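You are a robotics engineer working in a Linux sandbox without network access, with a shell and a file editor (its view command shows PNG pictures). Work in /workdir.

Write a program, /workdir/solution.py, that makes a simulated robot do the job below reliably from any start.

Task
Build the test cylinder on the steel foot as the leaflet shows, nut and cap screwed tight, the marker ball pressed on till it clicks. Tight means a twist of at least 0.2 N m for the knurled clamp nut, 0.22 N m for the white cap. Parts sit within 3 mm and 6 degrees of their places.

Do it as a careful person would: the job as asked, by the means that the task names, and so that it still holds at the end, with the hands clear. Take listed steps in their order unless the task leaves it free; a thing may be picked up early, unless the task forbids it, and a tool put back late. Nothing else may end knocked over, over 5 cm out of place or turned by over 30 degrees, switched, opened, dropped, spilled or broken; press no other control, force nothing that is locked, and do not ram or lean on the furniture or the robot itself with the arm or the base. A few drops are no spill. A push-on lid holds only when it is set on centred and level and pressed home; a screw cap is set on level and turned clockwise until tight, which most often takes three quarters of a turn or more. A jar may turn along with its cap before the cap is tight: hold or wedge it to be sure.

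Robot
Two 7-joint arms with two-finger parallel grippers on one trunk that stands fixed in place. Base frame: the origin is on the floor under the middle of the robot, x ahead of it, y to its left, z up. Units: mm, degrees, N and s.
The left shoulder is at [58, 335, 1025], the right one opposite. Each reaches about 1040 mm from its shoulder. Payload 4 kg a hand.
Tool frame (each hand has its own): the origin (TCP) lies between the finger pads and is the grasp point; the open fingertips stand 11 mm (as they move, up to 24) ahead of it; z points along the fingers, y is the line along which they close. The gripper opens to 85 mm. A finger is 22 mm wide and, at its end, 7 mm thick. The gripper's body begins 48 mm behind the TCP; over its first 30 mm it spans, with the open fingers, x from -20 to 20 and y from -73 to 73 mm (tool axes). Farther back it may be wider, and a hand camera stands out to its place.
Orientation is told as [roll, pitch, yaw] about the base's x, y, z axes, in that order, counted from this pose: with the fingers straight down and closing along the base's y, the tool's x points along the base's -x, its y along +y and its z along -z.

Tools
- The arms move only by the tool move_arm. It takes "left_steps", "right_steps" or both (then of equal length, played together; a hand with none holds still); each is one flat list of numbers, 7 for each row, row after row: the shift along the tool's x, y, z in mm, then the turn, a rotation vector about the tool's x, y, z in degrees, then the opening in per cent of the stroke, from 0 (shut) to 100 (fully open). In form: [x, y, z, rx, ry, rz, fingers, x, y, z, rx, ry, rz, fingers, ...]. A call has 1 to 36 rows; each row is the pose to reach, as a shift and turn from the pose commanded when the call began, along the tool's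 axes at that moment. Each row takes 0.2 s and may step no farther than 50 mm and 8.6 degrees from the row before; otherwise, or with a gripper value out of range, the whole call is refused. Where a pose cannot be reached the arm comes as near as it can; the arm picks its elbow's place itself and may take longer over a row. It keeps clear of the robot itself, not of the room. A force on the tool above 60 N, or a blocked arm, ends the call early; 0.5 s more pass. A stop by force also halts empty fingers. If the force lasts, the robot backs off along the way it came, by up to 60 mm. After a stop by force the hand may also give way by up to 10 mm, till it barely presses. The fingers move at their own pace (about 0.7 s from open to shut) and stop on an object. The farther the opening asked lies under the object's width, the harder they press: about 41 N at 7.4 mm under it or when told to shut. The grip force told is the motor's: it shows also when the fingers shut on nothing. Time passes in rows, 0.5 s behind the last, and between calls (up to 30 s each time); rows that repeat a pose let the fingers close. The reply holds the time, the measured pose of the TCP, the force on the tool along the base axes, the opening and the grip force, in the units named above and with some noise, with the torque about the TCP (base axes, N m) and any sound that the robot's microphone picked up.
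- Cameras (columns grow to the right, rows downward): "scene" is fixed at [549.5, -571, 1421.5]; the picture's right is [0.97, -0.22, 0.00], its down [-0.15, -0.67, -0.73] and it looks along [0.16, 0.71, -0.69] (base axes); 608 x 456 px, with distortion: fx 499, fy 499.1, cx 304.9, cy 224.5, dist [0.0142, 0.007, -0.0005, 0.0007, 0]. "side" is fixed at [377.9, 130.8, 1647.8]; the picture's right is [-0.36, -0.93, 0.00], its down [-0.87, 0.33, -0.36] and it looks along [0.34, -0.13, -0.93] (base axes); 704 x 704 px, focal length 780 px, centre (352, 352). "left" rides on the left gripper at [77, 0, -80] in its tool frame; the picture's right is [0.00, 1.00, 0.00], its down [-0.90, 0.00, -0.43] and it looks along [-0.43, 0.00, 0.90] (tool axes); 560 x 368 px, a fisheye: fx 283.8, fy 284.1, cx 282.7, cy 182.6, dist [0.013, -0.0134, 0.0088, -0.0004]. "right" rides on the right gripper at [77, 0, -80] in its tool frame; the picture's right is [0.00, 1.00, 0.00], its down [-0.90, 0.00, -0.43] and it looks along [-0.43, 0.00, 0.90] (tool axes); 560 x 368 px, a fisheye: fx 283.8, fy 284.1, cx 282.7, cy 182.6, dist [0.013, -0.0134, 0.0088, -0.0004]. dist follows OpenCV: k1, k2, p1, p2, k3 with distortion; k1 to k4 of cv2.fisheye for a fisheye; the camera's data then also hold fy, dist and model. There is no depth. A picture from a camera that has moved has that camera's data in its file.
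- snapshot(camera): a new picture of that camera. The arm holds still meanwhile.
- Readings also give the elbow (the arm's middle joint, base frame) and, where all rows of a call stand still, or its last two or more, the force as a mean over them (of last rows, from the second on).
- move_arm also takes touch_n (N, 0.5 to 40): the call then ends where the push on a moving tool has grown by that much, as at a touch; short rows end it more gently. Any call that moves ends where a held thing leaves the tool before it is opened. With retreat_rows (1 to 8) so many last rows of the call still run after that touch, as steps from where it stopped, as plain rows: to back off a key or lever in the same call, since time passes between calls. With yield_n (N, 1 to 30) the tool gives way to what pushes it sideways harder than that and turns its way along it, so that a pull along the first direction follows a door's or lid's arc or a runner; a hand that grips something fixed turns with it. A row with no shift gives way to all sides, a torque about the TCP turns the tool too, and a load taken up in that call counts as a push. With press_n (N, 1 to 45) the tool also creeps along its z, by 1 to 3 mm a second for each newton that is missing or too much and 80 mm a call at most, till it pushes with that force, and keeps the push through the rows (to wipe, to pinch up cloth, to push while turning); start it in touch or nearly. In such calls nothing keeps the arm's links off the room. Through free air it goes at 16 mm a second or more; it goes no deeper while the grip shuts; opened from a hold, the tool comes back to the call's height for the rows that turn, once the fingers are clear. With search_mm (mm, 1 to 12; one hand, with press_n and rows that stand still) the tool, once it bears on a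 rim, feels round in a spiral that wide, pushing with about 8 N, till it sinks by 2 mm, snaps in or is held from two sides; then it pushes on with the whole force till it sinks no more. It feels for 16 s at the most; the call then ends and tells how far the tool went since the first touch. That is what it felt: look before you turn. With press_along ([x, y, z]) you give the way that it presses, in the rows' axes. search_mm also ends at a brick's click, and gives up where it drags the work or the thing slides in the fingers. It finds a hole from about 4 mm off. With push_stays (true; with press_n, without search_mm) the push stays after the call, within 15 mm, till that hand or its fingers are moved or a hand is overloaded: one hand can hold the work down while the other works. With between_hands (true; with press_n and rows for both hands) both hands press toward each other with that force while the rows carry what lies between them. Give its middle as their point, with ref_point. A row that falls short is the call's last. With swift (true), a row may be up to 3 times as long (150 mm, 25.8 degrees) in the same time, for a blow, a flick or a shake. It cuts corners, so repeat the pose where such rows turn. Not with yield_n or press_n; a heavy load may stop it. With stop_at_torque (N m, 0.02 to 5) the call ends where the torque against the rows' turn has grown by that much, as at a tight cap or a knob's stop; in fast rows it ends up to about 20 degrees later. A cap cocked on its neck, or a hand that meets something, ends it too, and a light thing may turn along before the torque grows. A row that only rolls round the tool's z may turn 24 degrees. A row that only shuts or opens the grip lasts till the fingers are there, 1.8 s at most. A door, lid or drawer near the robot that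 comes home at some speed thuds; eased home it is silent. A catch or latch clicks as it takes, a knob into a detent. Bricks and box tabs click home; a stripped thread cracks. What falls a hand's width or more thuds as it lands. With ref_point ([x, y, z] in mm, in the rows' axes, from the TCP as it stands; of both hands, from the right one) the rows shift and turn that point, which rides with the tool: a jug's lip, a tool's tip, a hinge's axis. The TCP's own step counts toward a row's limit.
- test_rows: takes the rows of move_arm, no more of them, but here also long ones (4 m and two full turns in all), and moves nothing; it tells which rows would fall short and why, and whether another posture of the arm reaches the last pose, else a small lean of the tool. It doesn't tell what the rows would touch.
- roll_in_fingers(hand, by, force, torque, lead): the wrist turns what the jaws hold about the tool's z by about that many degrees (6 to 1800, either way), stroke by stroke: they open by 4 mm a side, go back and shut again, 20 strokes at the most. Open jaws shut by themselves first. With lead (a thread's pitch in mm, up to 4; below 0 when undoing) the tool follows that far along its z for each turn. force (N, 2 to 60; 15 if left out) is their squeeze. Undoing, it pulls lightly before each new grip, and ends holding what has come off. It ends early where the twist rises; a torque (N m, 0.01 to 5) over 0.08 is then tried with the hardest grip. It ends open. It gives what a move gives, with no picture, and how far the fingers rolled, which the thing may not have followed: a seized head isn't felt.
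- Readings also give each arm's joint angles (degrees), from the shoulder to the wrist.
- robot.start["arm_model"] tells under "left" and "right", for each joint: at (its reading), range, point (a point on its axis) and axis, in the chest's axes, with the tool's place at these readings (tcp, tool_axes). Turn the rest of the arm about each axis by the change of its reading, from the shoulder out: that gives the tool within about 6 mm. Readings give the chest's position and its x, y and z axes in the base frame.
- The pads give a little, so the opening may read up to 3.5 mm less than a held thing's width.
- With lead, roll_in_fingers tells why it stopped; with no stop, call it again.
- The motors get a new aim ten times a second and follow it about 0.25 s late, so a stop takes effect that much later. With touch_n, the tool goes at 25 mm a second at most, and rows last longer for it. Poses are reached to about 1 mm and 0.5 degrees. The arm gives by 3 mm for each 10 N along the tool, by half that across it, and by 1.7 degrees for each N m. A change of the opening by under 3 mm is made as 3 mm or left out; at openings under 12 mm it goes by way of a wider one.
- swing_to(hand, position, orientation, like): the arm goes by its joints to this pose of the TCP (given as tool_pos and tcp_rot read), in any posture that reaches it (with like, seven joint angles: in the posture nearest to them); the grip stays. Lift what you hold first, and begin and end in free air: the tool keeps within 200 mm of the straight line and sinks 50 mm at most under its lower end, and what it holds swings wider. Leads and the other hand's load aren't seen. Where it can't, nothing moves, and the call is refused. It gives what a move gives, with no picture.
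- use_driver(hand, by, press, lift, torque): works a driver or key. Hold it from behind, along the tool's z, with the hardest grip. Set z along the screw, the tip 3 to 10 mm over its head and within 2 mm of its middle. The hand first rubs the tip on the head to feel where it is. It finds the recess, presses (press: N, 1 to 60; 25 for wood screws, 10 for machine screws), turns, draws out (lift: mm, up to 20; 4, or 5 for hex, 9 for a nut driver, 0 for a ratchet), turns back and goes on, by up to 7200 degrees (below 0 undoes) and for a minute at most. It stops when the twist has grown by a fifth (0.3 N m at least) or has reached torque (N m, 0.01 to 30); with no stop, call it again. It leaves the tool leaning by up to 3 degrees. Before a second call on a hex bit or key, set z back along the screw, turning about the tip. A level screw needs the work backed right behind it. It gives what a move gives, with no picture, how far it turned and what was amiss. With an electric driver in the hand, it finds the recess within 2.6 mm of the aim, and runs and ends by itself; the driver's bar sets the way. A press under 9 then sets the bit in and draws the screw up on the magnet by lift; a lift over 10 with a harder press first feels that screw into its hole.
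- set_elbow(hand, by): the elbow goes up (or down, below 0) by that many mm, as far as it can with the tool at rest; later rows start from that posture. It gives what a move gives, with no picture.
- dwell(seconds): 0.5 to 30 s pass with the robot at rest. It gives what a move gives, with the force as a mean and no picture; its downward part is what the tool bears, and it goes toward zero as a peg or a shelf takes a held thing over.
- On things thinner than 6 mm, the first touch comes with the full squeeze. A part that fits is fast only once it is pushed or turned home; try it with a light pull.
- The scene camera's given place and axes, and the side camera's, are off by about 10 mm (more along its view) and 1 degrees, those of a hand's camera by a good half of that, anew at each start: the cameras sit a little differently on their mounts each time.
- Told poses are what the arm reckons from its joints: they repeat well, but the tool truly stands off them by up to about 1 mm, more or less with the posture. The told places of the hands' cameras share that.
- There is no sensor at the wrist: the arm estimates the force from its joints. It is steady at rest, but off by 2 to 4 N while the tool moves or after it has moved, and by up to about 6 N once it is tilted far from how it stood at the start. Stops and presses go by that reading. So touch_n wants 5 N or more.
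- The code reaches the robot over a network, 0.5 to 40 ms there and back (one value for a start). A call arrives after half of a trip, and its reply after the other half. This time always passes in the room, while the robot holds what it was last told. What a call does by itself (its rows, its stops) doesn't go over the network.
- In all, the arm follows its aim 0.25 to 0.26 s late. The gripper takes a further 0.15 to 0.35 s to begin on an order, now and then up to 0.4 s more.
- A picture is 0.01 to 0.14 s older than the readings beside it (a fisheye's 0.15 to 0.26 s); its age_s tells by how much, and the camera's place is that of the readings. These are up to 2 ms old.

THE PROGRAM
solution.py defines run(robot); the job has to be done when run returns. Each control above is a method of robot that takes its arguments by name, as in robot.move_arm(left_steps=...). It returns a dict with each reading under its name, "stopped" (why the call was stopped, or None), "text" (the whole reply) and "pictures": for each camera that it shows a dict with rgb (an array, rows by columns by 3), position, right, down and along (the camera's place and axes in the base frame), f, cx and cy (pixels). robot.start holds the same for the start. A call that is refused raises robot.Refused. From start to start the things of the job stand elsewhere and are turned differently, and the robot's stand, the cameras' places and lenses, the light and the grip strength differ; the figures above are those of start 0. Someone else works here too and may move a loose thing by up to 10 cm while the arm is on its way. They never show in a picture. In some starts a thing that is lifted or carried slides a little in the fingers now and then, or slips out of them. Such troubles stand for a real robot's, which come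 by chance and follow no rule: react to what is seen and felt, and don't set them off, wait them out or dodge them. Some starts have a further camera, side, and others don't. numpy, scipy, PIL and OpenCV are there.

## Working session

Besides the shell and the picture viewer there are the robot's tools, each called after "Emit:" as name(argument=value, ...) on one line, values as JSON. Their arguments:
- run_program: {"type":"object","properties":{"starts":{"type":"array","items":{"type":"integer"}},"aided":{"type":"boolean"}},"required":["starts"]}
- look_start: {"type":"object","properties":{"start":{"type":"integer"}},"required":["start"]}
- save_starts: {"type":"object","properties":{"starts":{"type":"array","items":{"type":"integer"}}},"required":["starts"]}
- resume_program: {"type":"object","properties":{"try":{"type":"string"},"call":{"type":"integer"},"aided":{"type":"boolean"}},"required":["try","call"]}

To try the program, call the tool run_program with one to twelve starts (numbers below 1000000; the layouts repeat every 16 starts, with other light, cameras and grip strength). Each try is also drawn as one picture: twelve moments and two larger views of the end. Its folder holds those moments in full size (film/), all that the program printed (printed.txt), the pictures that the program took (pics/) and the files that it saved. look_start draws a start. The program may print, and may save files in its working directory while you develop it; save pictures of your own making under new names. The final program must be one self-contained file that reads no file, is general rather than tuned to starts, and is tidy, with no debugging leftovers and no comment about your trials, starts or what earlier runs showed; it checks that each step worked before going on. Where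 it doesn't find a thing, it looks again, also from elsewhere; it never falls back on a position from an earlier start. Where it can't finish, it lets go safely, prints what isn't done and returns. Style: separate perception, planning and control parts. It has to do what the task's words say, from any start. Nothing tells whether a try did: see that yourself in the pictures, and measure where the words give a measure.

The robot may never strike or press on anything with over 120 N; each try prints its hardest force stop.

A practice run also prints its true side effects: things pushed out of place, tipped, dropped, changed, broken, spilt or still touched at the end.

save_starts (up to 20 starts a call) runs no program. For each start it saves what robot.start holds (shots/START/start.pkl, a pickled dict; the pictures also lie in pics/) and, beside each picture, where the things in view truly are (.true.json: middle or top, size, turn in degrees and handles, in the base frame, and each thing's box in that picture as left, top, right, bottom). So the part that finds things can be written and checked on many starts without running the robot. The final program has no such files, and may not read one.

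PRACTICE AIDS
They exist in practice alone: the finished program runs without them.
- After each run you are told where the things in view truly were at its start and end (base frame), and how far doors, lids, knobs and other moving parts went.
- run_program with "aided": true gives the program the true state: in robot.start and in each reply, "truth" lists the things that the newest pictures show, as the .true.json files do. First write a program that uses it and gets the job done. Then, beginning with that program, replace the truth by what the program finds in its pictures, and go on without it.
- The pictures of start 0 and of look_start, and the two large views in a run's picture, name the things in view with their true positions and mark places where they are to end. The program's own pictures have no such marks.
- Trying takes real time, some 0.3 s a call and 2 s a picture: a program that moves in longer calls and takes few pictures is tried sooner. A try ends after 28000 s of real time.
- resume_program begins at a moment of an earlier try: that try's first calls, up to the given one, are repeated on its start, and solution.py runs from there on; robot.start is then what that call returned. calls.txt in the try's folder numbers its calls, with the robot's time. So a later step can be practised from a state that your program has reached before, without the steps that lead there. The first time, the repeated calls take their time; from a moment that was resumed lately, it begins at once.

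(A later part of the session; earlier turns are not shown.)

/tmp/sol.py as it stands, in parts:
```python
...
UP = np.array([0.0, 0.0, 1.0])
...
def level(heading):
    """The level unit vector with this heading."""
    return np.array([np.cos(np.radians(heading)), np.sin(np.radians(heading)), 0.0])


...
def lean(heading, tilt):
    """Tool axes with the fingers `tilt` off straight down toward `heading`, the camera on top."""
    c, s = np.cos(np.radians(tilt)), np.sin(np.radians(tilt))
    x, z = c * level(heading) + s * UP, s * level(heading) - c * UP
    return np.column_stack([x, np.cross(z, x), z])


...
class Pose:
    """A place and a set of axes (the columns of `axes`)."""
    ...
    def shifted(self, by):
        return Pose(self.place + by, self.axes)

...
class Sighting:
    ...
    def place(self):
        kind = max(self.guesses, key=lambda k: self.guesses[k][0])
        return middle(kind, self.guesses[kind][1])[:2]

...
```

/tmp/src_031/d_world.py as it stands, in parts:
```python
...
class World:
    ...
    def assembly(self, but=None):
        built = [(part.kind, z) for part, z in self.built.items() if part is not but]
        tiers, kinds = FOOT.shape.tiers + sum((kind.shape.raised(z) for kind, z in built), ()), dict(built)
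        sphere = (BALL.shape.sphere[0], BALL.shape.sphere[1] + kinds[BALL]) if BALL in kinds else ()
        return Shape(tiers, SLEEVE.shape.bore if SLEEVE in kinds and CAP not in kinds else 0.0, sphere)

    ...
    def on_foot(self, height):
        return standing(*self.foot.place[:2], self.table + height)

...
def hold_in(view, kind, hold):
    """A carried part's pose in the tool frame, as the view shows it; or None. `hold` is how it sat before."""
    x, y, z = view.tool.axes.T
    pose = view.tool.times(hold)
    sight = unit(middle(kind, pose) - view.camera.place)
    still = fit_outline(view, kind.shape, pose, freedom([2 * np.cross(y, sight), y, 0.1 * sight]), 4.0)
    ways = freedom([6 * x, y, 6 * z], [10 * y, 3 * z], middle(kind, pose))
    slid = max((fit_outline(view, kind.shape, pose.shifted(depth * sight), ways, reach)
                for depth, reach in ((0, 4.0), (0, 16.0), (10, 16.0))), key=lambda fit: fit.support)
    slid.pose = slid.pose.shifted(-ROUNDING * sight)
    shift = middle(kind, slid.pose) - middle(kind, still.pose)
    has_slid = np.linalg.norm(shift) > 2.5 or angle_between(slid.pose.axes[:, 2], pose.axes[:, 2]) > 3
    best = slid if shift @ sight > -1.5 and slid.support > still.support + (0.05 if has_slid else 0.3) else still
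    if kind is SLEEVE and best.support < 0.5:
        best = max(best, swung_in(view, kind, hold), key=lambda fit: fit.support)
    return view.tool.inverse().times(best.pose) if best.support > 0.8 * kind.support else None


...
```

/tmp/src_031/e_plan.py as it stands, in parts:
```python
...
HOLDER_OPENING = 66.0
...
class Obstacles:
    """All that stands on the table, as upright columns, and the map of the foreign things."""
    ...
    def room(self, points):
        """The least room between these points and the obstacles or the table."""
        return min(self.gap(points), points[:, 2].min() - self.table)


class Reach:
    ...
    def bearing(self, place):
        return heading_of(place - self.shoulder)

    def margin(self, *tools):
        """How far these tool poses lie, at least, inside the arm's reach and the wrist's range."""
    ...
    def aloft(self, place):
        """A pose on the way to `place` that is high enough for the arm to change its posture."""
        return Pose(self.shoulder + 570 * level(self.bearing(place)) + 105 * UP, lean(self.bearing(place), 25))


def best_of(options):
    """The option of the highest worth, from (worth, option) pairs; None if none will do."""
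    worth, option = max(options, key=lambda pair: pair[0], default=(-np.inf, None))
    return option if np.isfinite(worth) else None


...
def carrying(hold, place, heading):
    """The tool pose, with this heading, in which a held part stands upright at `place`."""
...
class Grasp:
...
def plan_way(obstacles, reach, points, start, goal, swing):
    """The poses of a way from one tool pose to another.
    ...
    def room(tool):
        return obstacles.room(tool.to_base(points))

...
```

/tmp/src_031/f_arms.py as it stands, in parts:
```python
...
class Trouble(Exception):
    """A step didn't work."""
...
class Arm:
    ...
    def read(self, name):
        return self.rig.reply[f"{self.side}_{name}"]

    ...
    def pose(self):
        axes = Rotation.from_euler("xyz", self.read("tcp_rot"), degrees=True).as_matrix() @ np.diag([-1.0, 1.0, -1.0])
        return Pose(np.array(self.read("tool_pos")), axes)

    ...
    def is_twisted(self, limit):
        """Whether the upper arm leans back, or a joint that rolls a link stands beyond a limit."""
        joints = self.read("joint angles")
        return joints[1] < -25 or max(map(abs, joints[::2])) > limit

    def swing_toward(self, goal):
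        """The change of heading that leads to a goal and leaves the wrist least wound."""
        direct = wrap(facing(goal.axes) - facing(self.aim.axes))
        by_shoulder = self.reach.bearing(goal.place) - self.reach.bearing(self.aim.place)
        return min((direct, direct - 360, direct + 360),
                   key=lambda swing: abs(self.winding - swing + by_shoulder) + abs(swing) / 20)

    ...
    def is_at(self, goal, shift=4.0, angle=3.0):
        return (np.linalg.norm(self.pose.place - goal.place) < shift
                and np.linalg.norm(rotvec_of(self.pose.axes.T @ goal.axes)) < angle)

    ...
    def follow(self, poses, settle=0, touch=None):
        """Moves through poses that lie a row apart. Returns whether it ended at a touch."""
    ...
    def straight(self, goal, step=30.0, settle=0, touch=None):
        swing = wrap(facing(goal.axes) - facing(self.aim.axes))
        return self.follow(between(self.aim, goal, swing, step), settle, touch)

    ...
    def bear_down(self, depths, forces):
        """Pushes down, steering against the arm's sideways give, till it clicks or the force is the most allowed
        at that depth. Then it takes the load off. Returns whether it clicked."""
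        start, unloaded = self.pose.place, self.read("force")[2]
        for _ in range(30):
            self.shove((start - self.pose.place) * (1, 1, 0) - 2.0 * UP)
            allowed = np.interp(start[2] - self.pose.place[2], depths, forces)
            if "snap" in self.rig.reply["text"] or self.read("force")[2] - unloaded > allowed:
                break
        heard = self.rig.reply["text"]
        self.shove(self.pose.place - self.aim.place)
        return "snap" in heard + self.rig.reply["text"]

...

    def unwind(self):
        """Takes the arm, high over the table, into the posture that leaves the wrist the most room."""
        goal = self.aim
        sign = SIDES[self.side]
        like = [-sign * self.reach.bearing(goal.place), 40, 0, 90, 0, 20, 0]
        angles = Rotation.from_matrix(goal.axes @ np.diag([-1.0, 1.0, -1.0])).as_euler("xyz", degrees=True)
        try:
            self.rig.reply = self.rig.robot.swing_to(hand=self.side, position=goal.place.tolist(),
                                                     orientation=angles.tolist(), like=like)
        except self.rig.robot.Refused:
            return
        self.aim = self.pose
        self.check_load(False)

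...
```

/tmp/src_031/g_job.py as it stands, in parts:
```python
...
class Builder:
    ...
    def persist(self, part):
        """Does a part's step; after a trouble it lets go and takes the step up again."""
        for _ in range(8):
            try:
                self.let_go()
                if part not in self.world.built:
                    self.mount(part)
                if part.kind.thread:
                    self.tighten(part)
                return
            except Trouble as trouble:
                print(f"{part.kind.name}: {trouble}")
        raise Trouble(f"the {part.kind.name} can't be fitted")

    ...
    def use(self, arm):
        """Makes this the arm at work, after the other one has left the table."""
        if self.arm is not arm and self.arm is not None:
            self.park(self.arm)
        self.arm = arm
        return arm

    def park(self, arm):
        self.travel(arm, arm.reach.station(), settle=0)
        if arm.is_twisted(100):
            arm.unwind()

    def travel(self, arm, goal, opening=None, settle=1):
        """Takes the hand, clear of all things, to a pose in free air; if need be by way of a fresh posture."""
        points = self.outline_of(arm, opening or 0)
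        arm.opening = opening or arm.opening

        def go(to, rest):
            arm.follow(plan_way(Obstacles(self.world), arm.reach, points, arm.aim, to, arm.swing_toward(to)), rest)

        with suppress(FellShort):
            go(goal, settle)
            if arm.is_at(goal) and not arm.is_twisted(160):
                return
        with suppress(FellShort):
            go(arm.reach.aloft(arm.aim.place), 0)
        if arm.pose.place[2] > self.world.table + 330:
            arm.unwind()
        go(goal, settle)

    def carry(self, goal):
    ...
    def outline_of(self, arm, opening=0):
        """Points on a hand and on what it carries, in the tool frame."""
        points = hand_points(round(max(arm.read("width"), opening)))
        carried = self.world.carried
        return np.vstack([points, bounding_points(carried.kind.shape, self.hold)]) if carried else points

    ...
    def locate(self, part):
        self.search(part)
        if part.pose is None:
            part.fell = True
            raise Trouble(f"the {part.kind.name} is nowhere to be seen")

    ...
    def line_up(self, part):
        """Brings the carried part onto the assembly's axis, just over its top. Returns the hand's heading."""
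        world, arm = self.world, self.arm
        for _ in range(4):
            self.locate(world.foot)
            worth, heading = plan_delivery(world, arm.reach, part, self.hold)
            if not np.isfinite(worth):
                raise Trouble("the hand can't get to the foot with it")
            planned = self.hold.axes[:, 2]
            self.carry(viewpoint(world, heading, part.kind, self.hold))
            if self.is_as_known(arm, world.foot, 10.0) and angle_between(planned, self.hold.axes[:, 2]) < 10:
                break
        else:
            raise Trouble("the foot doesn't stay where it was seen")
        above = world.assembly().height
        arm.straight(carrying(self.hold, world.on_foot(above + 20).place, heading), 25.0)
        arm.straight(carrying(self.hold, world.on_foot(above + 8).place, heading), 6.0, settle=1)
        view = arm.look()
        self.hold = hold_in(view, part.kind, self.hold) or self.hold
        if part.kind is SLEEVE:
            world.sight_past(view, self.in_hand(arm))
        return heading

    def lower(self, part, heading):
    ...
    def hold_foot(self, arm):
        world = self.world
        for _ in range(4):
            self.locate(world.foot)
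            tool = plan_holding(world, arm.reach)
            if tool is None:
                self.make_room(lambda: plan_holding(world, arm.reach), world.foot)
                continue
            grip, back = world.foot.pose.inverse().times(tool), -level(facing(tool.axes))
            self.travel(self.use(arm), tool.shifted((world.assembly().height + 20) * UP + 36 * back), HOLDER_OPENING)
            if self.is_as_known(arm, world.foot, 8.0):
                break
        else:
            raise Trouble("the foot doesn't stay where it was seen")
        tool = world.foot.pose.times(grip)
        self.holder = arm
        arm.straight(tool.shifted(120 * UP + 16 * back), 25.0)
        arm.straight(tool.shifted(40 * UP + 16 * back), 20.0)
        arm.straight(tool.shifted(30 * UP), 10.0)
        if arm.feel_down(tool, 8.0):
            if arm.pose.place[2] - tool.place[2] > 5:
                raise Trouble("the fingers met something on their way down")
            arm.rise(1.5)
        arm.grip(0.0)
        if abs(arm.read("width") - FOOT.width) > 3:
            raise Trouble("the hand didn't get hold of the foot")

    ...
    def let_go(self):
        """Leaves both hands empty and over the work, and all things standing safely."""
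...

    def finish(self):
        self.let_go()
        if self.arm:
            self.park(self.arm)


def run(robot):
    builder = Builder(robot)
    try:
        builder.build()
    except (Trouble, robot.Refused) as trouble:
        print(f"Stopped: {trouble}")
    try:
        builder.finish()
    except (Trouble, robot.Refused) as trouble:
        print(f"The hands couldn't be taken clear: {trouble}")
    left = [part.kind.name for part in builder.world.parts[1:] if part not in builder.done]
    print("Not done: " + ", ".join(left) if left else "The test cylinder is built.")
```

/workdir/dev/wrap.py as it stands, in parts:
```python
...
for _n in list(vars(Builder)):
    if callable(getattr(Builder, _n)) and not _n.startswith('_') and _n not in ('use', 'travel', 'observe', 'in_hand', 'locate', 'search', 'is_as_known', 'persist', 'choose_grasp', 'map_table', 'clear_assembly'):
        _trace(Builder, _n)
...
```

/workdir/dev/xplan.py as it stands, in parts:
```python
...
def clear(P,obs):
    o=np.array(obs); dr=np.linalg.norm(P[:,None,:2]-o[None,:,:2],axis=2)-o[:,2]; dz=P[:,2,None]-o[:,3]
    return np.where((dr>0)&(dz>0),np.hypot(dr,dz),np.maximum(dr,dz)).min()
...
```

```bash
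cd /workdir; python3 - <<'E'
def sub(f,a,b):
    s=open(f).read(); assert s.count(a)==1,(f,a); open(f,'w').write(s.replace(a,b))
sub('src/d_world.py','(0.05 if has_slid else 0.3)','(0.2 if has_slid else 0.3)')
sub('src/e_plan.py','''        return Pose(self.shoulder + 570 * level(self.bearing(place)) + 105 * UP, lean(self.bearing(place), 25))
''','''        return Pose(self.shoulder + 570 * level(self.bearing(place)) + 105 * UP, lean(self.bearing(place), 25))

    def high_over(self, goal):
        """A pose as high as that which is, where the arm reaches it, right over a goal and turned like it."""
        aloft = self.aloft(goal.place)
        over = goal.shifted((aloft.place[2] - goal.place[2]) * UP)
        return over if self.margin(over) > 10 else aloft
''')
sub('src/f_arms.py','''        """Pushes down, steering against the arm's sideways give, till it clicks or the force is the most allowed
        at that depth. Then it takes the load off. Returns whether it clicked."""
        start, unloaded = self.pose.place, self.read("force")[2]
        for _ in range(30):
''','''        """Pushes down, steering against the arm's sideways give, till it clicks, the force is the most allowed
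        at that depth or the hand no longer follows. Then it takes the load off. Returns whether it clicked."""
        start, unloaded = self.pose.place, self.read("force")[2]
        for _ in range(30):
''')
sub('src/f_arms.py','''            if "snap" in self.rig.reply["text"] or self.read("force")[2] - unloaded > allowed:
                break
''','''            if ("snap" in self.rig.reply["text"] or self.read("force")[2] - unloaded > allowed
                    or not self.is_at(self.aim, 30.0, 20.0)):
                break
''')
sub('src/f_arms.py','''    def unwind(self):
        """Takes the arm, high over the table, into the posture that leaves the wrist the most room."""
        goal = self.aim
''','''    def unwind(self, goal):
        """Swings the arm to a pose high over the table, in the posture that leaves the wrist the most room."""
''')
sub('src/g_job.py','''            arm.unwind()

    def travel(self, arm, goal, opening=None, settle=1):
        """Takes the hand, clear of all things, to a pose in free air; if need be by way of a fresh posture."""
        points = self.outline_of(arm, opening or 0)
        arm.opening = opening or arm.opening

        def go(to, rest):
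            arm.follow(plan_way(Obstacles(self.world), arm.reach, points, arm.aim, to, arm.swing_toward(to)), rest)

        with suppress(FellShort):
            go(goal, settle)
            if arm.is_at(goal) and not arm.is_twisted(160):
                return
        with suppress(FellShort):
            go(arm.reach.aloft(arm.aim.place), 0)
        if arm.pose.place[2] > self.world.table + 330:
            arm.unwind()
        go(goal, settle)
''','''            arm.unwind(arm.aim)

    def go(self, arm, goal, settle=0):
        """Takes the hand, clear of all things, to a pose in free air."""
        points = self.outline_of(arm, arm.opening)
        arm.follow(plan_way(Obstacles(self.world), arm.reach, points, arm.aim, goal, arm.swing_toward(goal)), settle)

    def change_posture(self, arm, goal):
        """Takes the arm up and swings it into the posture that suits a goal."""
        with suppress(FellShort):
            self.go(arm, arm.reach.aloft(arm.aim.place))
        if arm.pose.place[2] > self.world.table + 330:
            arm.unwind(arm.reach.high_over(goal))

    def travel(self, arm, goal, opening=None, settle=1, twist=160):
        """Goes to a pose; by way of a fresh posture if the arm falls short or arrives twisted."""
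        arm.opening = opening or arm.opening
        with suppress(FellShort):
            self.go(arm, goal, settle)
            if arm.is_at(goal) and not arm.is_twisted(twist):
                return
        self.change_posture(arm, goal)
        self.go(arm, goal, settle)
''')
sub('src/g_job.py','''        world, arm = self.world, self.arm
        for _ in range(4):
            self.locate(world.foot)
            worth, heading''','''        world, arm, above = self.world, self.arm, self.world.assembly().height
        for tries in range(5):
            self.locate(world.foot)
            worth, heading''')
sub('src/g_job.py','''< 10:
                break
        else:
            raise Trouble("the foot doesn't stay where it was seen")
        above = world.assembly().height
        arm.straight(carrying(self.hold, world.on_foot(above + 20).place, heading), 25.0)
''','''< 10:
                arm.straight(carrying(self.hold, world.on_foot(above + 20).place, heading), 25.0)
                if tries > 1 or not arm.is_twisted(160):
                    break
                self.change_posture(arm, arm.aim)
        else:
            raise Trouble("the foot doesn't stay where it was seen")
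''')
sub('src/g_job.py','''            self.travel(self.use(arm), tool.shifted((world.assembly().height + 20) * UP + 36 * back), HOLDER_OPENING)
''','''            above = tool.shifted((world.assembly().height + 20) * UP + 36 * back)
            self.travel(self.use(arm), above, HOLDER_OPENING, twist=120)
''')
sub('src/g_job.py','''            except Trouble as trouble:
                print(f"{part.kind.name}: {trouble}")''','''            except (Trouble, self.rig.robot.Refused) as trouble:
                print(f"{part.kind.name}: {trouble}")''')
sub('src/g_job.py','''    def finish(self):
        self.let_go()
        if self.arm:
            self.park(self.arm)
''','''    def finish(self):
        """Lets go and takes the hands clear. Returns whether that worked."""
        for _ in range(3):
            with suppress(Trouble, self.rig.robot.Refused):
                self.let_go()
                if self.arm:
                    self.park(self.arm)
                return True
        return False
''')
sub('src/g_job.py','''    try:
        builder.finish()
    except (Trouble, robot.Refused) as trouble:
        print(f"The hands couldn't be taken clear: {trouble}")
''','''    if not builder.finish():
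        print("The hands couldn't be taken clear.")
''')
E
sed -i "s/'use', 'travel', 'observe'/'use', 'go', 'outline_of', 'grasp_on', 'travel', 'observe'/" dev/wrap.py
python3 dev/res.py 031_start307 10; ls runs/031_start307/state*; awk 'length>120' src/*.py
```

```text
resume 031_start307 call 316
runs/031_start307/state019_1.pkl
runs/031_start307/state037_2.pkl
runs/031_start307/state058_3.pkl
runs/031_start307/state079_4.pkl
runs/031_start307/state100_5.pkl
runs/031_start307/state119_6.pkl
runs/031_start307/state138_7.pkl
runs/031_start307/state230_8.pkl
runs/031_start307/state248_9.pkl
runs/031_start307/state316_10.pkl
```

Emit:
resume_program(try="031_start307", call=316, aided=true)

```text
start 307: the program ran to its end; ended at 642 s after 38 calls; force stops 0; side effects: none; picture: runs/032_start307/film.png
truly, at the start (base frame, mm): steel foot middle [591.0, -80.0, 817.0], turned -153.0 degrees; brass weight middle [635.0, 335.0, 747.0], turned -131.0 degrees; white spacer middle [716.0, 180.0, 750.0], turned 46.0 degrees; red damper middle [714.0, -100.0, 747.0], turned 38.0 degrees; blue logger middle [725.0, 348.0, 750.0], turned -170.0 degrees; black spacer middle [764.0, 99.0, 747.0], turned 103.0 degrees; brass weight middle [772.0, -302.0, 747.0], turned -172.0 degrees; wooden sleeve middle [652.0, -229.0, 808.0], turned 174.0 degrees; knurled clamp nut middle [784.0, 166.0, 747.0], turned -180.0 degrees; white cap middle [716.0, 249.0, 755.0], turned 69.0 degrees; marker ball middle [661.0, 36.0, 752.0], turned 104.0 degrees
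truly, at the end (base frame, mm): steel foot middle [589.0, -79.0, 817.0], turned -155.0 degrees; brass weight middle [589.0, -80.0, 857.0], turned 179.0 degrees; white spacer middle [589.0, -79.0, 791.0], turned 7.0 degrees; red damper middle [589.0, -79.0, 808.0], turned 30.0 degrees; blue logger middle [589.0, -80.0, 825.0], turned 143.0 degrees; black spacer middle [589.0, -80.0, 842.0], turned 76.0 degrees; brass weight middle [589.0, -79.0, 773.0], turned -160.0 degrees; wooden sleeve middle [590.0, -79.0, 826.0], turned 179.0 degrees; knurled clamp nut middle [589.0, -79.0, 872.0], turned 121.0 degrees; white cap middle [589.0, -79.0, 902.0], turned -1.0 degrees; marker ball middle [589.0, -79.0, 927.0], turned 136.0 degrees; processor module middle [595.0, -605.0, 749.0], turned -90.0 degrees; sensor board middle [580.0, -690.0, 747.0], turned -96.0 degrees
The test cylinder is built.
```

```bash
cd /workdir; cut -c1-280 runs/032_start307/log.txt | sed -E 's/ T\[[^]]*\]//; s/\["(left|right) joints.*//; s/\| l n([0-9]+) \[[^]]*\]/n\1/' | head -70
```

```text
>let_go
>mount marker ball
>pick marker ball
>approach marker ball
  #1 t=592.5  n13 p[659.7,33.4,865.3] r[0.0,0.0,100.1] F[-1.0,-1.1,0.0] w43.2 g0.0 q[ 41  64  50  44 -44  85  71] 
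  #2 snapshot left
    observe 0.1s steel:[589.3 -78.2 816.1] err[ 0.3  0.8 -0.9] marker:[659.8  37.  751.3] err[-1.2  1.  -0.7]
  #3 t=593.9  n4 p[661.3,32.5,801.2] r[0.2,-0.1,103.9] F[-3.0,1.2,-1.0] w43.2 g0.1 q[ 42  68  48  47 -45  79  69] 
  #4 snapshot left
    observe 0.1s marker:[660.6  37.3 751.3] err[-0.4  1.3 -0.7]
  #5 t=596.1 {'touch_n': 8.0} n8 p[661.6,32.2,766.0] r[0.2,-0.1,103.9] F[0.4,2.5,0.7] w43.2 g0.1 q[ 42  71  49  49 -47  76  70] 
  #6 t=597.9  n1 p[661.6,32.2,766.1] r[0.2,-0.1,103.9] F[0.2,2.4,0.6] w24.9 g25.0 q[ 42  71  49  49 -47  76  70] 
  #7 t=598.8  n2 p[661.6,32.9,826.0] r[0.0,0.1,103.9] F[-2.3,-0.1,-0.7] w24.9 g25.1 q[ 41  66  49  47 -44  81  68] 
>line_up marker ball
>carry 
  #8 t=601.8  n10 p[585.5,32.1,825.8] r[0.0,45.2,142.0] F[-2.8,1.1,0.6] w24.9 g25.2 q[  53   48   42  119 -131   44  128] 
  #9 t=603.6  n6 p[585.3,32.1,972.7] r[0.0,45.2,141.9] F[-1.4,0.2,0.1] w24.9 g24.9 q[ 51  26  36 113 -92  25  96] 
  #10 snapshot left
    hold_in d[-0.5  0.7 -0.4] a0.0 [589.7  27.8 958.5] err[-1.3  1.8 -1.5]
    observe 0.0s steel:[588.2 -77.2 816.1] err[-0.8  1.8 -0.9]
  #11 t=605.9  n7 p[578.1,-68.1,962.3] r[-1.3,80.7,140.9] F[-2.5,1.8,0.2] w24.9 g24.9 q[  72   56   50  127 -174   74  139] 
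>change_posture left 
  #12 t=610.1  n11 p[510.1,-14.1,1130.3] r[0.1,24.9,142.0] F[-2.5,0.1,1.0] w24.9 g24.6 q[ 77  24  64  78 -31  68  24] 
  #13 t=616.2 swing_to{'hand': 'left', 'position': [578.1108176843628, -68.33784013825054, 1130.0], 'orientation': [-0.6068439429389935, 80.83997955409461, 141.44056389953923], 'like': [37.94528805323818, 40, 0, 90, 0, 20, 0]} n0 p[577.9,-68.7,1130.2] r[-1.4,80.5,140.8] F[
>carry 
  #14 t=618.5  n9 p[584.9,32.4,971.3] r[0.4,45.6,142.2] F[-2.4,2.2,1.5] w24.9 g24.9 q[  6  26 -24 112  27   0 -13] 
  #15 snapshot left
    hold_in d[-0.7  0.1 -0.6] a0.0 [588.6  28.4 957.1] err[-1.4  0.4 -1.9]
    observe 0.0s steel:[588.3 -78.6 816.1] err[-0.7  0.4 -0.9]
  #16 t=620.5  n7 p[579.3,-70.2,963.0] r[-0.2,81.0,141.8] F[-3.6,2.3,-0.3] w24.9 g24.6 q[ 36  45  -1 125   1 -72   0] 
  #17 t=621.8  n4 p[579.3,-70.4,950.6] r[0.3,81.0,142.3] F[-3.6,1.6,0.9] w24.9 g24.7 q[ 36  47  -1 125   1 -73   0] 
  #18 snapshot left
    hold_in d[-1.3  0.1 -1.1] a0.0 [587.7 -78.1 941. ] err[-0.3 -0.1 -4. ]
>press 
  #19 t=623.0  n3 p[579.8,-70.7,945.1] r[0.3,81.0,142.3] F[-3.7,0.8,0.8] w24.9 g24.4 q[ 36  48  -1 125   1 -74   0] 
  #20 t=623.7  n1 p[579.7,-70.5,942.8] r[0.3,80.9,142.3] F[-2.7,0.6,2.1] w24.9 g25.1 q[ 36  48  -1 125   1 -74   0] 
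  #21 t=624.4  n1 p[579.8,-71.7,940.8] r[0.3,80.9,142.3] F[-2.8,2.1,2.4] w24.9 g24.5 q[ 36  49  -1 125   1 -75   1] 
  #22 t=625.1  n1 p[579.8,-70.4,938.9] r[0.3,81.0,142.3] F[-3.4,2.0,2.2] w24.9 g24.7 q[ 36  49  -1 125   1 -75   0] 
  #23 t=625.9  n1 p[579.8,-70.3,936.7] r[0.4,81.0,142.4] F[-2.0,0.1,1.4] w24.9 g24.8 q[ 36  50  -1 125   1 -75   0] 
  #24 t=626.6  n1 p[579.8,-70.7,934.7] r[0.4,81.0,142.3] F[-3.3,0.5,3.0] w24.9 g24.5 q[ 36  50  -1 125   1 -76   0] 
  #25 t=627.3  n1 p[579.8,-70.8,934.5] r[0.3,81.1,142.3] F[-4.1,1.1,5.6] w24.9 g24.5 q[ 36  50  -1 125   1 -76   1] 
  #26 t=628.0  n1 p[579.7,-70.9,933.8] r[0.3,81.2,142.3] F[-3.6,1.5,6.9] w24.9 g24.6 q[ 36  50  -1 125   1 -76   1] 
  #27 t=628.7  n1 p[579.9,-71.0,933.7] r[0.2,81.4,142.2] F[-5.1,1.8,8.9] w24.9 g24.8 q[ 36  50  -1 125   1 -76   1] 
  #28 t=629.4  n1 p[580.1,-71.1,933.6] r[0.5,81.6,142.4] F[-5.6,1.3,11.1] w24.9 g24.9 q[ 36  51  -1 125   1 -77   0] 
  #29 t=630.1  n1 p[580.0,-71.0,933.4] r[0.3,81.9,142.3] F[-4.5,0.9,13.1] w24.9 g24.7 q[ 36  51  -1 125   1 -78   1] 
  #30 t=630.8  n1 p[580.0,-71.0,932.8] r[0.4,82.1,142.3] F[-4.8,1.1,14.9] w24.9 g24.9 q[ 36  51  -1 125   1 -78   1] 
  #31 t=631.5  n1 p[580.1,-71.0,932.7] r[0.7,82.2,142.6] F[-4.8,0.2,16.3] w24.9 g24.9 q[ 36  51  -1 125   1 -78   0] 
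  #32 t=632.3  n1 p[580.6,-71.5,932.1] r[-0.4,82.4,141.5] F[-2.0,1.1,19.1] w24.9 g24.6 q[ 36  52  -1 124   1 -78   1] 
  #33 t=633.0  n1 p[581.0,-72.0,932.3] r[-0.8,81.2,141.1] F[-3.2,2.2,4.6] w24.9 g24.5 q[ 36  50  -1 124   1 -76   1] 
>release
  #34 t=634.1  n1 p[581.0,-72.1,931.6] r[-0.8,81.1,141.1] F[-3.6,1.6,2.6] w40.9 g0.1 q[ 36  50  -1 124   1 -76   1] 
  #35 t=635.0  n2 p[580.5,-71.2,973.7] r[-0.9,81.0,141.1] F[-3.6,1.2,0.5] w40.9 g0.2 q[ 37  44   0 125   1 -70   0] 
>inspect marker ball 
  #36 t=637.3  n8 p[529.8,-31.9,985.3] r[0.0,44.9,141.8] F[-1.8,0.8,-0.1] w49.9 g0.1 q[ 35  20  -2 113   1   2   0] 
  #37 snapshot left
    observe 0.0s steel:[587.6 -79.1 816.1] err[-1.4 -0.1 -0.9]
    find_on_foot 0.0s over seat -0.1 [587.7 -79.2 926. ] err[-1.3 -0.2 -1. ]
>finish
>let_go
>park left
  #38 t=641.6  n15 p[463.6,615.7,999.0] r[0.2,10.3,-145.2] F[-4.2,-0.1,-1.0] w49.9 g0.0 q[-10  22  36  92 -17  60  16] 
```

```bash
cd /workdir && cat dev/build.sh && ls src && wc -l src/*.py && dev/build.sh && head -c 600 solution.py
```

```text
#!/bin/bash
cd /workdir
if [ "$1" = clean ]; then cat src/[a-z]_*.py > solution.py; else cat src/[a-z]_*.py dev/wrap.py > solution.py; fi
python3 -c "import ast;ast.parse(open('solution.py').read())" && wc -l solution.py
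a_head.py
b_view.py
c_spot.py
d_world.py
e_plan.py
f_arms.py
g_job.py
  202 src/a_head.py
  221 src/b_view.py
  272 src/c_spot.py
  233 src/d_world.py
  379 src/e_plan.py
  200 src/f_arms.py
  517 src/g_job.py
 2024 total
2149 solution.py
"""Builds the test cylinder on its steel foot.

The file has four parts: the kit's and the hand's geometry, perception (pictures to poses),
planning (poses to grasps and ways) and control (the arms, and the steps of the job).
Lengths are in mm and angles in degrees, in the robot's base frame unless said otherwise.
"""
from contextlib import contextmanager, suppress
from dataclasses import dataclass
from functools import lru_cache
from itertools import islice, product

import cv2
import numpy as np
from scipy.ndimage import maximum_filter1d
from scipy.optimize import least_squares, linear_sum_a
```

Emit:
run_program(starts=[323,324,328,329,330,332,334,307], aided=true)

```text
start 323: the program ran to its end; ended at 571 s after 328 calls; force stops 0; side effects: none; picture: runs/033_start323/film.png
truly, at the start (base frame, mm): steel foot middle [591.0, -80.0, 817.0], turned -153.0 degrees; brass weight middle [635.0, 335.0, 747.0], turned -131.0 degrees; white spacer middle [716.0, 180.0, 750.0], turned 46.0 degrees; red damper middle [714.0, -100.0, 747.0], turned 38.0 degrees; blue logger middle [725.0, 348.0, 750.0], turned -170.0 degrees; black spacer middle [764.0, 99.0, 747.0], turned 103.0 degrees; brass weight middle [772.0, -302.0, 747.0], turned -172.0 degrees; wooden sleeve middle [652.0, -229.0, 808.0], turned 174.0 degrees; knurled clamp nut middle [784.0, 166.0, 747.0], turned -180.0 degrees; white cap middle [716.0, 249.0, 755.0], turned 69.0 degrees; marker ball middle [661.0, 36.0, 752.0], turned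 104.0 degrees
truly, at the end (base frame, mm): steel foot middle [592.0, -78.0, 817.0], turned -154.0 degrees; brass weight middle [592.0, -79.0, 857.0], turned -173.0 degrees; white spacer middle [591.0, -78.0, 791.0], turned 17.0 degrees; red damper middle [592.0, -78.0, 808.0], turned 41.0 degrees; blue logger middle [592.0, -78.0, 825.0], turned 149.0 degrees; black spacer middle [592.0, -78.0, 842.0], turned 66.0 degrees; brass weight middle [591.0, -78.0, 773.0], turned -158.0 degrees; wooden sleeve middle [592.0, -78.0, 826.0], turned 179.0 degrees; knurled clamp nut middle [592.0, -78.0, 872.0], turned 123.0 degrees; white cap middle [592.0, -78.0, 902.0], turned -1.0 degrees; marker ball middle [592.0, -78.0, 927.0], turned 137.0 degrees; processor module middle [595.0, -605.0, 749.0], turned -90.0 degrees; sensor board middle [580.0, -690.0, 747.0], turned -96.0 degrees
The test cylinder is built.

start 324: the program ran to its end; ended at 668 s after 375 calls; force stops 0; side effects: none; picture: runs/033_start324/film.png
truly, at the start (base frame, mm): steel foot middle [560.0, 176.0, 817.0], turned -35.0 degrees; brass weight middle [658.0, -102.0, 747.0], turned -65.0 degrees; white spacer middle [540.0, -383.0, 750.0], turned -128.0 degrees; red damper middle [656.0, 86.0, 747.0], turned -90.0 degrees; blue logger middle [859.0, 101.0, 750.0], turned 179.0 degrees; black spacer middle [590.0, 295.0, 747.0], turned 80.0 degrees; brass weight middle [782.0, -227.0, 747.0], turned 75.0 degrees; wooden sleeve middle [783.0, 34.0, 808.0], turned -128.0 degrees; knurled clamp nut middle [609.0, -170.0, 747.0], turned -15.0 degrees; white cap middle [715.0, 243.0, 755.0], turned -120.0 degrees; marker ball middle [647.0, 4.0, 752.0], turned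 -71.0 degrees
truly, at the end (base frame, mm): steel foot middle [560.0, 176.0, 817.0], turned -34.0 degrees; brass weight middle [560.0, 176.0, 773.0], turned -42.0 degrees; white spacer middle [560.0, 176.0, 791.0], turned -44.0 degrees; red damper middle [560.0, 176.0, 808.0], turned -40.0 degrees; blue logger middle [560.0, 175.0, 825.0], turned 178.0 degrees; black spacer middle [560.0, 176.0, 842.0], turned 49.0 degrees; brass weight middle [560.0, 176.0, 857.0], turned 104.0 degrees; wooden sleeve middle [560.0, 176.0, 826.0], turned -105.0 degrees; knurled clamp nut middle [560.0, 176.0, 872.0], turned -54.0 degrees; white cap middle [560.0, 176.0, 902.0], turned -168.0 degrees; marker ball middle [560.0, 176.0, 927.0], turned -138.0 degrees; processor module middle [595.0, -655.0, 749.0], turned -90.0 degrees; sensor board middle [580.0, -740.0, 747.0], turned -96.0 degrees
brass weight: the part slipped from the left hand
The test cylinder is built.

start 328: the program ran to its end; ended at 555 s after 332 calls; force stops 0; side effects: none; picture: runs/033_start328/film.png
truly, at the start (base frame, mm): steel foot middle [601.0, -89.0, 817.0], turned 175.0 degrees; brass weight middle [763.0, 107.0, 747.0], turned 127.0 degrees; white spacer middle [792.0, -63.0, 750.0], turned -157.0 degrees; red damper middle [716.0, 27.0, 747.0], turned 137.0 degrees; blue logger middle [597.0, 37.0, 750.0], turned 155.0 degrees; black spacer middle [732.0, 179.0, 747.0], turned -124.0 degrees; brass weight middle [541.0, -164.0, 747.0], turned -18.0 degrees; wooden sleeve middle [779.0, -170.0, 808.0], turned 79.0 degrees; knurled clamp nut middle [597.0, 117.0, 747.0], turned 128.0 degrees; white cap middle [660.0, 338.0, 755.0], turned 39.0 degrees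; marker ball middle [673.0, -162.0, 752.0], turned 63.0 degrees
truly, at the end (base frame, mm): steel foot middle [601.0, -91.0, 817.0], turned 175.0 degrees; brass weight middle [601.0, -92.0, 857.0], turned 105.0 degrees; white spacer middle [601.0, -92.0, 791.0], turned -166.0 degrees; red damper middle [601.0, -92.0, 808.0], turned 130.0 degrees; blue logger middle [601.0, -91.0, 825.0], turned 130.0 degrees; black spacer middle [601.0, -92.0, 842.0], turned -150.0 degrees; brass weight middle [601.0, -92.0, 773.0], turned -6.0 degrees; wooden sleeve middle [601.0, -91.0, 826.0], turned 76.0 degrees; knurled clamp nut middle [601.0, -91.0, 872.0], turned 82.0 degrees; white cap middle [601.0, -91.0, 902.0], turned -60.0 degrees; marker ball middle [601.0, -91.0, 927.0], turned -134.0 degrees; processor module middle [595.0, -705.0, 749.0], turned -90.0 degrees; sensor board middle [580.0, -790.0, 747.0], turned -96.0 degrees
The test cylinder is built.

start 329: the program ran to its end; ended at 589 s after 339 calls; force stops 0; side effects: none; picture: runs/033_start329/film.png
truly, at the start (base frame, mm): steel foot middle [590.0, 249.0, 817.0], turned 56.0 degrees; brass weight middle [774.0, 22.0, 747.0], turned -158.0 degrees; white spacer middle [603.0, 5.0, 750.0], turned -103.0 degrees; red damper middle [771.0, -202.0, 747.0], turned 113.0 degrees; blue logger middle [706.0, 164.0, 750.0], turned 38.0 degrees; black spacer middle [738.0, -63.0, 747.0], turned -104.0 degrees; brass weight middle [576.0, -197.0, 747.0], turned 67.0 degrees; wooden sleeve middle [850.0, -27.0, 808.0], turned 34.0 degrees; knurled clamp nut middle [700.0, 70.0, 747.0], turned -159.0 degrees; white cap middle [674.0, -33.0, 755.0], turned -21.0 degrees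; marker ball middle [588.0, -76.0, 752.0], turned 116.0 degrees
truly, at the end (base frame, mm): steel foot middle [592.0, 247.0, 817.0], turned 58.0 degrees; brass weight middle [593.0, 247.0, 857.0], turned -160.0 degrees; white spacer middle [592.0, 247.0, 791.0], turned -102.0 degrees; red damper middle [592.0, 247.0, 808.0], turned 118.0 degrees; blue logger middle [592.0, 247.0, 825.0], turned 13.0 degrees; black spacer middle [592.0, 247.0, 842.0], turned -107.0 degrees; brass weight middle [592.0, 247.0, 773.0], turned 81.0 degrees; wooden sleeve middle [592.0, 247.0, 826.0], turned 61.0 degrees; knurled clamp nut middle [592.0, 247.0, 872.0], turned 173.0 degrees; white cap middle [592.0, 247.0, 902.0], turned 3.0 degrees; marker ball middle [592.0, 247.0, 927.0], turned -151.0 degrees; processor module middle [595.0, -705.0, 749.0], turned -90.0 degrees; sensor board middle [580.0, -790.0, 747.0], turned -96.0 degrees
marker ball: the part slipped from the right hand
The test cylinder is built.

start 330: the program ran to its end; ended at 677 s after 375 calls; force stops 0; side effects: none; picture: runs/033_start330/film.png
truly, at the start (base frame, mm): steel foot middle [659.0, -50.0, 817.0], turned -57.0 degrees; brass weight middle [828.0, 373.0, 747.0], turned -65.0 degrees; white spacer middle [621.0, -230.0, 750.0], turned -22.0 degrees; red damper middle [658.0, 39.0, 747.0], turned -70.0 degrees; blue logger middle [596.0, 118.0, 750.0], turned 160.0 degrees; black spacer middle [849.0, 289.0, 747.0], turned -141.0 degrees; brass weight middle [584.0, 20.0, 747.0], turned -72.0 degrees; wooden sleeve middle [746.0, -44.0, 808.0], turned 169.0 degrees; knurled clamp nut middle [720.0, 317.0, 747.0], turned 2.0 degrees; white cap middle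 [722.0, 212.0, 755.0], turned 150.0 degrees; marker ball middle [631.0, -143.0, 752.0], turned -46.0 degrees
truly, at the end (base frame, mm): steel foot middle [658.0, -49.0, 817.0], turned -66.0 degrees; brass weight middle [658.0, -48.0, 773.0], turned -118.0 degrees; white spacer middle [659.0, -49.0, 791.0], turned -53.0 degrees; red damper middle [658.0, -49.0, 808.0], turned -90.0 degrees; blue logger middle [659.0, -48.0, 825.0], turned 133.0 degrees; black spacer middle [659.0, -49.0, 842.0], turned 171.0 degrees; brass weight middle [659.0, -49.0, 857.0], turned -94.0 degrees; wooden sleeve middle [658.0, -48.0, 826.0], turned 149.0 degrees; knurled clamp nut middle [658.0, -49.0, 872.0], turned -74.0 degrees; white cap middle [658.0, -49.0, 902.0], turned 76.0 degrees; marker ball middle [658.0, -49.0, 927.0], turned -157.0 degrees; sensor board middle [580.0, -640.0, 747.0], turned -96.0 degrees; processor module middle [595.0, -555.0, 749.0], turned -90.0 degrees
brass weight: the part slipped from the left hand
brass weight: the part slipped from the left hand
The test cylinder is built.

start 332: the program ran to its end; ended at 592 s after 344 calls; force stops 0; side effects: none; picture: runs/033_start332/film.png
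truly, at the start (base frame, mm): steel foot middle [614.0, 54.0, 817.0], turned -94.0 degrees; brass weight middle [661.0, 139.0, 747.0], turned 141.0 degrees; white spacer middle [650.0, -78.0, 750.0], turned -162.0 degrees; red damper middle [814.0, -385.0, 747.0], turned 161.0 degrees; blue logger middle [753.0, 258.0, 750.0], turned 36.0 degrees; black spacer middle [666.0, 273.0, 747.0], turned 167.0 degrees; brass weight middle [750.0, -286.0, 747.0], turned -103.0 degrees; wooden sleeve middle [639.0, -175.0, 808.0], turned -155.0 degrees; knurled clamp nut middle [627.0, 324.0, 747.0], turned 79.0 degrees; white cap middle [714.0, 49.0, 755.0], turned 54.0 degrees; marker ball middle [566.0, 176.0, 752.0], turned -129.0 degrees
truly, at the end (base frame, mm): steel foot middle [612.0, 53.0, 817.0], turned -91.0 degrees; brass weight middle [613.0, 53.0, 857.0], turned 168.0 degrees; white spacer middle [612.0, 53.0, 791.0], turned -120.0 degrees; red damper middle [612.0, 53.0, 808.0], turned -145.0 degrees; blue logger middle [612.0, 53.0, 825.0], turned 30.0 degrees; black spacer middle [613.0, 54.0, 842.0], turned 155.0 degrees; brass weight middle [612.0, 53.0, 773.0], turned -69.0 degrees; wooden sleeve middle [612.0, 53.0, 826.0], turned -134.0 degrees; knurled clamp nut middle [612.0, 53.0, 872.0], turned 24.0 degrees; white cap middle [612.0, 53.0, 902.0], turned -53.0 degrees; marker ball middle [612.0, 53.0, 927.0], turned 128.0 degrees; processor module middle [595.0, -655.0, 749.0], turned -90.0 degrees; sensor board middle [580.0, -740.0, 747.0], turned -96.0 degrees
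red damper: the part slipped from the right hand
The test cylinder is built.

start 334: the program ran to its end; ended at 632 s after 348 calls; force stops 0; side effects: none; picture: runs/033_start334/film.png
truly, at the start (base frame, mm): steel foot middle [633.0, 445.0, 817.0], turned 114.0 degrees; brass weight middle [757.0, 385.0, 747.0], turned -147.0 degrees; white spacer middle [621.0, 129.0, 750.0], turned -133.0 degrees; red damper middle [799.0, 245.0, 747.0], turned -129.0 degrees; blue logger middle [673.0, 192.0, 750.0], turned 77.0 degrees; black spacer middle [605.0, 191.0, 747.0], turned -106.0 degrees; brass weight middle [706.0, -94.0, 747.0], turned 116.0 degrees; wooden sleeve middle [872.0, -28.0, 808.0], turned -2.0 degrees; knurled clamp nut middle [539.0, 79.0, 747.0], turned -77.0 degrees; white cap middle [829.0, 126.0, 755.0], turned -77.0 degrees; marker ball middle [657.0, 268.0, 752.0], turned 102.0 degrees
truly, at the end (base frame, mm): steel foot middle [632.0, 446.0, 817.0], turned 112.0 degrees; brass weight middle [632.0, 447.0, 857.0], turned -145.0 degrees; white spacer middle [632.0, 446.0, 791.0], turned -150.0 degrees; red damper middle [632.0, 447.0, 808.0], turned -115.0 degrees; blue logger middle [632.0, 447.0, 825.0], turned 66.0 degrees; black spacer middle [632.0, 447.0, 842.0], turned -85.0 degrees; brass weight middle [632.0, 447.0, 773.0], turned 158.0 degrees; wooden sleeve middle [632.0, 446.0, 826.0], turned -159.0 degrees; knurled clamp nut middle [632.0, 446.0, 872.0], turned -83.0 degrees; white cap middle [632.0, 446.0, 902.0], turned -98.0 degrees; marker ball middle [632.0, 446.0, 927.0], turned -142.0 degrees; sensor board middle [580.0, -640.0, 747.0], turned -96.0 degrees; processor module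 middle [595.0, -555.0, 749.0], turned -90.0 degrees
wooden sleeve: the part slipped from the left hand
The test cylinder is built.

start 307: the program ran to its end; ended at 749 s after 399 calls; force stops 0; side effects: none; picture: runs/033_start307/film.png
truly, at the start (base frame, mm): steel foot middle [591.0, -80.0, 817.0], turned -153.0 degrees; brass weight middle [635.0, 335.0, 747.0], turned -131.0 degrees; white spacer middle [716.0, 180.0, 750.0], turned 46.0 degrees; red damper middle [714.0, -100.0, 747.0], turned 38.0 degrees; blue logger middle [725.0, 348.0, 750.0], turned -170.0 degrees; black spacer middle [764.0, 99.0, 747.0], turned 103.0 degrees; brass weight middle [772.0, -302.0, 747.0], turned -172.0 degrees; wooden sleeve middle [652.0, -229.0, 808.0], turned 174.0 degrees; knurled clamp nut middle [784.0, 166.0, 747.0], turned -180.0 degrees; white cap middle [716.0, 249.0, 755.0], turned 69.0 degrees; marker ball middle [661.0, 36.0, 752.0], turned 104.0 degrees
truly, at the end (base frame, mm): steel foot middle [587.0, -77.0, 817.0], turned -156.0 degrees; brass weight middle [587.0, -77.0, 773.0], turned -175.0 degrees; white spacer middle [587.0, -77.0, 791.0], turned 3.0 degrees; red damper middle [588.0, -77.0, 808.0], turned 33.0 degrees; blue logger middle [588.0, -77.0, 825.0], turned 140.0 degrees; black spacer middle [588.0, -77.0, 842.0], turned 71.0 degrees; brass weight middle [588.0, -77.0, 857.0], turned 135.0 degrees; wooden sleeve middle [588.0, -77.0, 826.0], turned 177.0 degrees; knurled clamp nut middle [587.0, -77.0, 872.0], turned 110.0 degrees; white cap middle [587.0, -77.0, 902.0], turned -12.0 degrees; marker ball middle [587.0, -77.0, 927.0], turned -110.0 degrees; processor module middle [595.0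, -605.0, 749.0], turned -90.0 degrees; sensor board middle [580.0, -690.0, 747.0], turned -96.0 degrees
brass weight: the part slipped from the right hand
brass weight: the part slipped from the right hand
brass weight: the part slipped from the right hand
The test cylinder is built.
```

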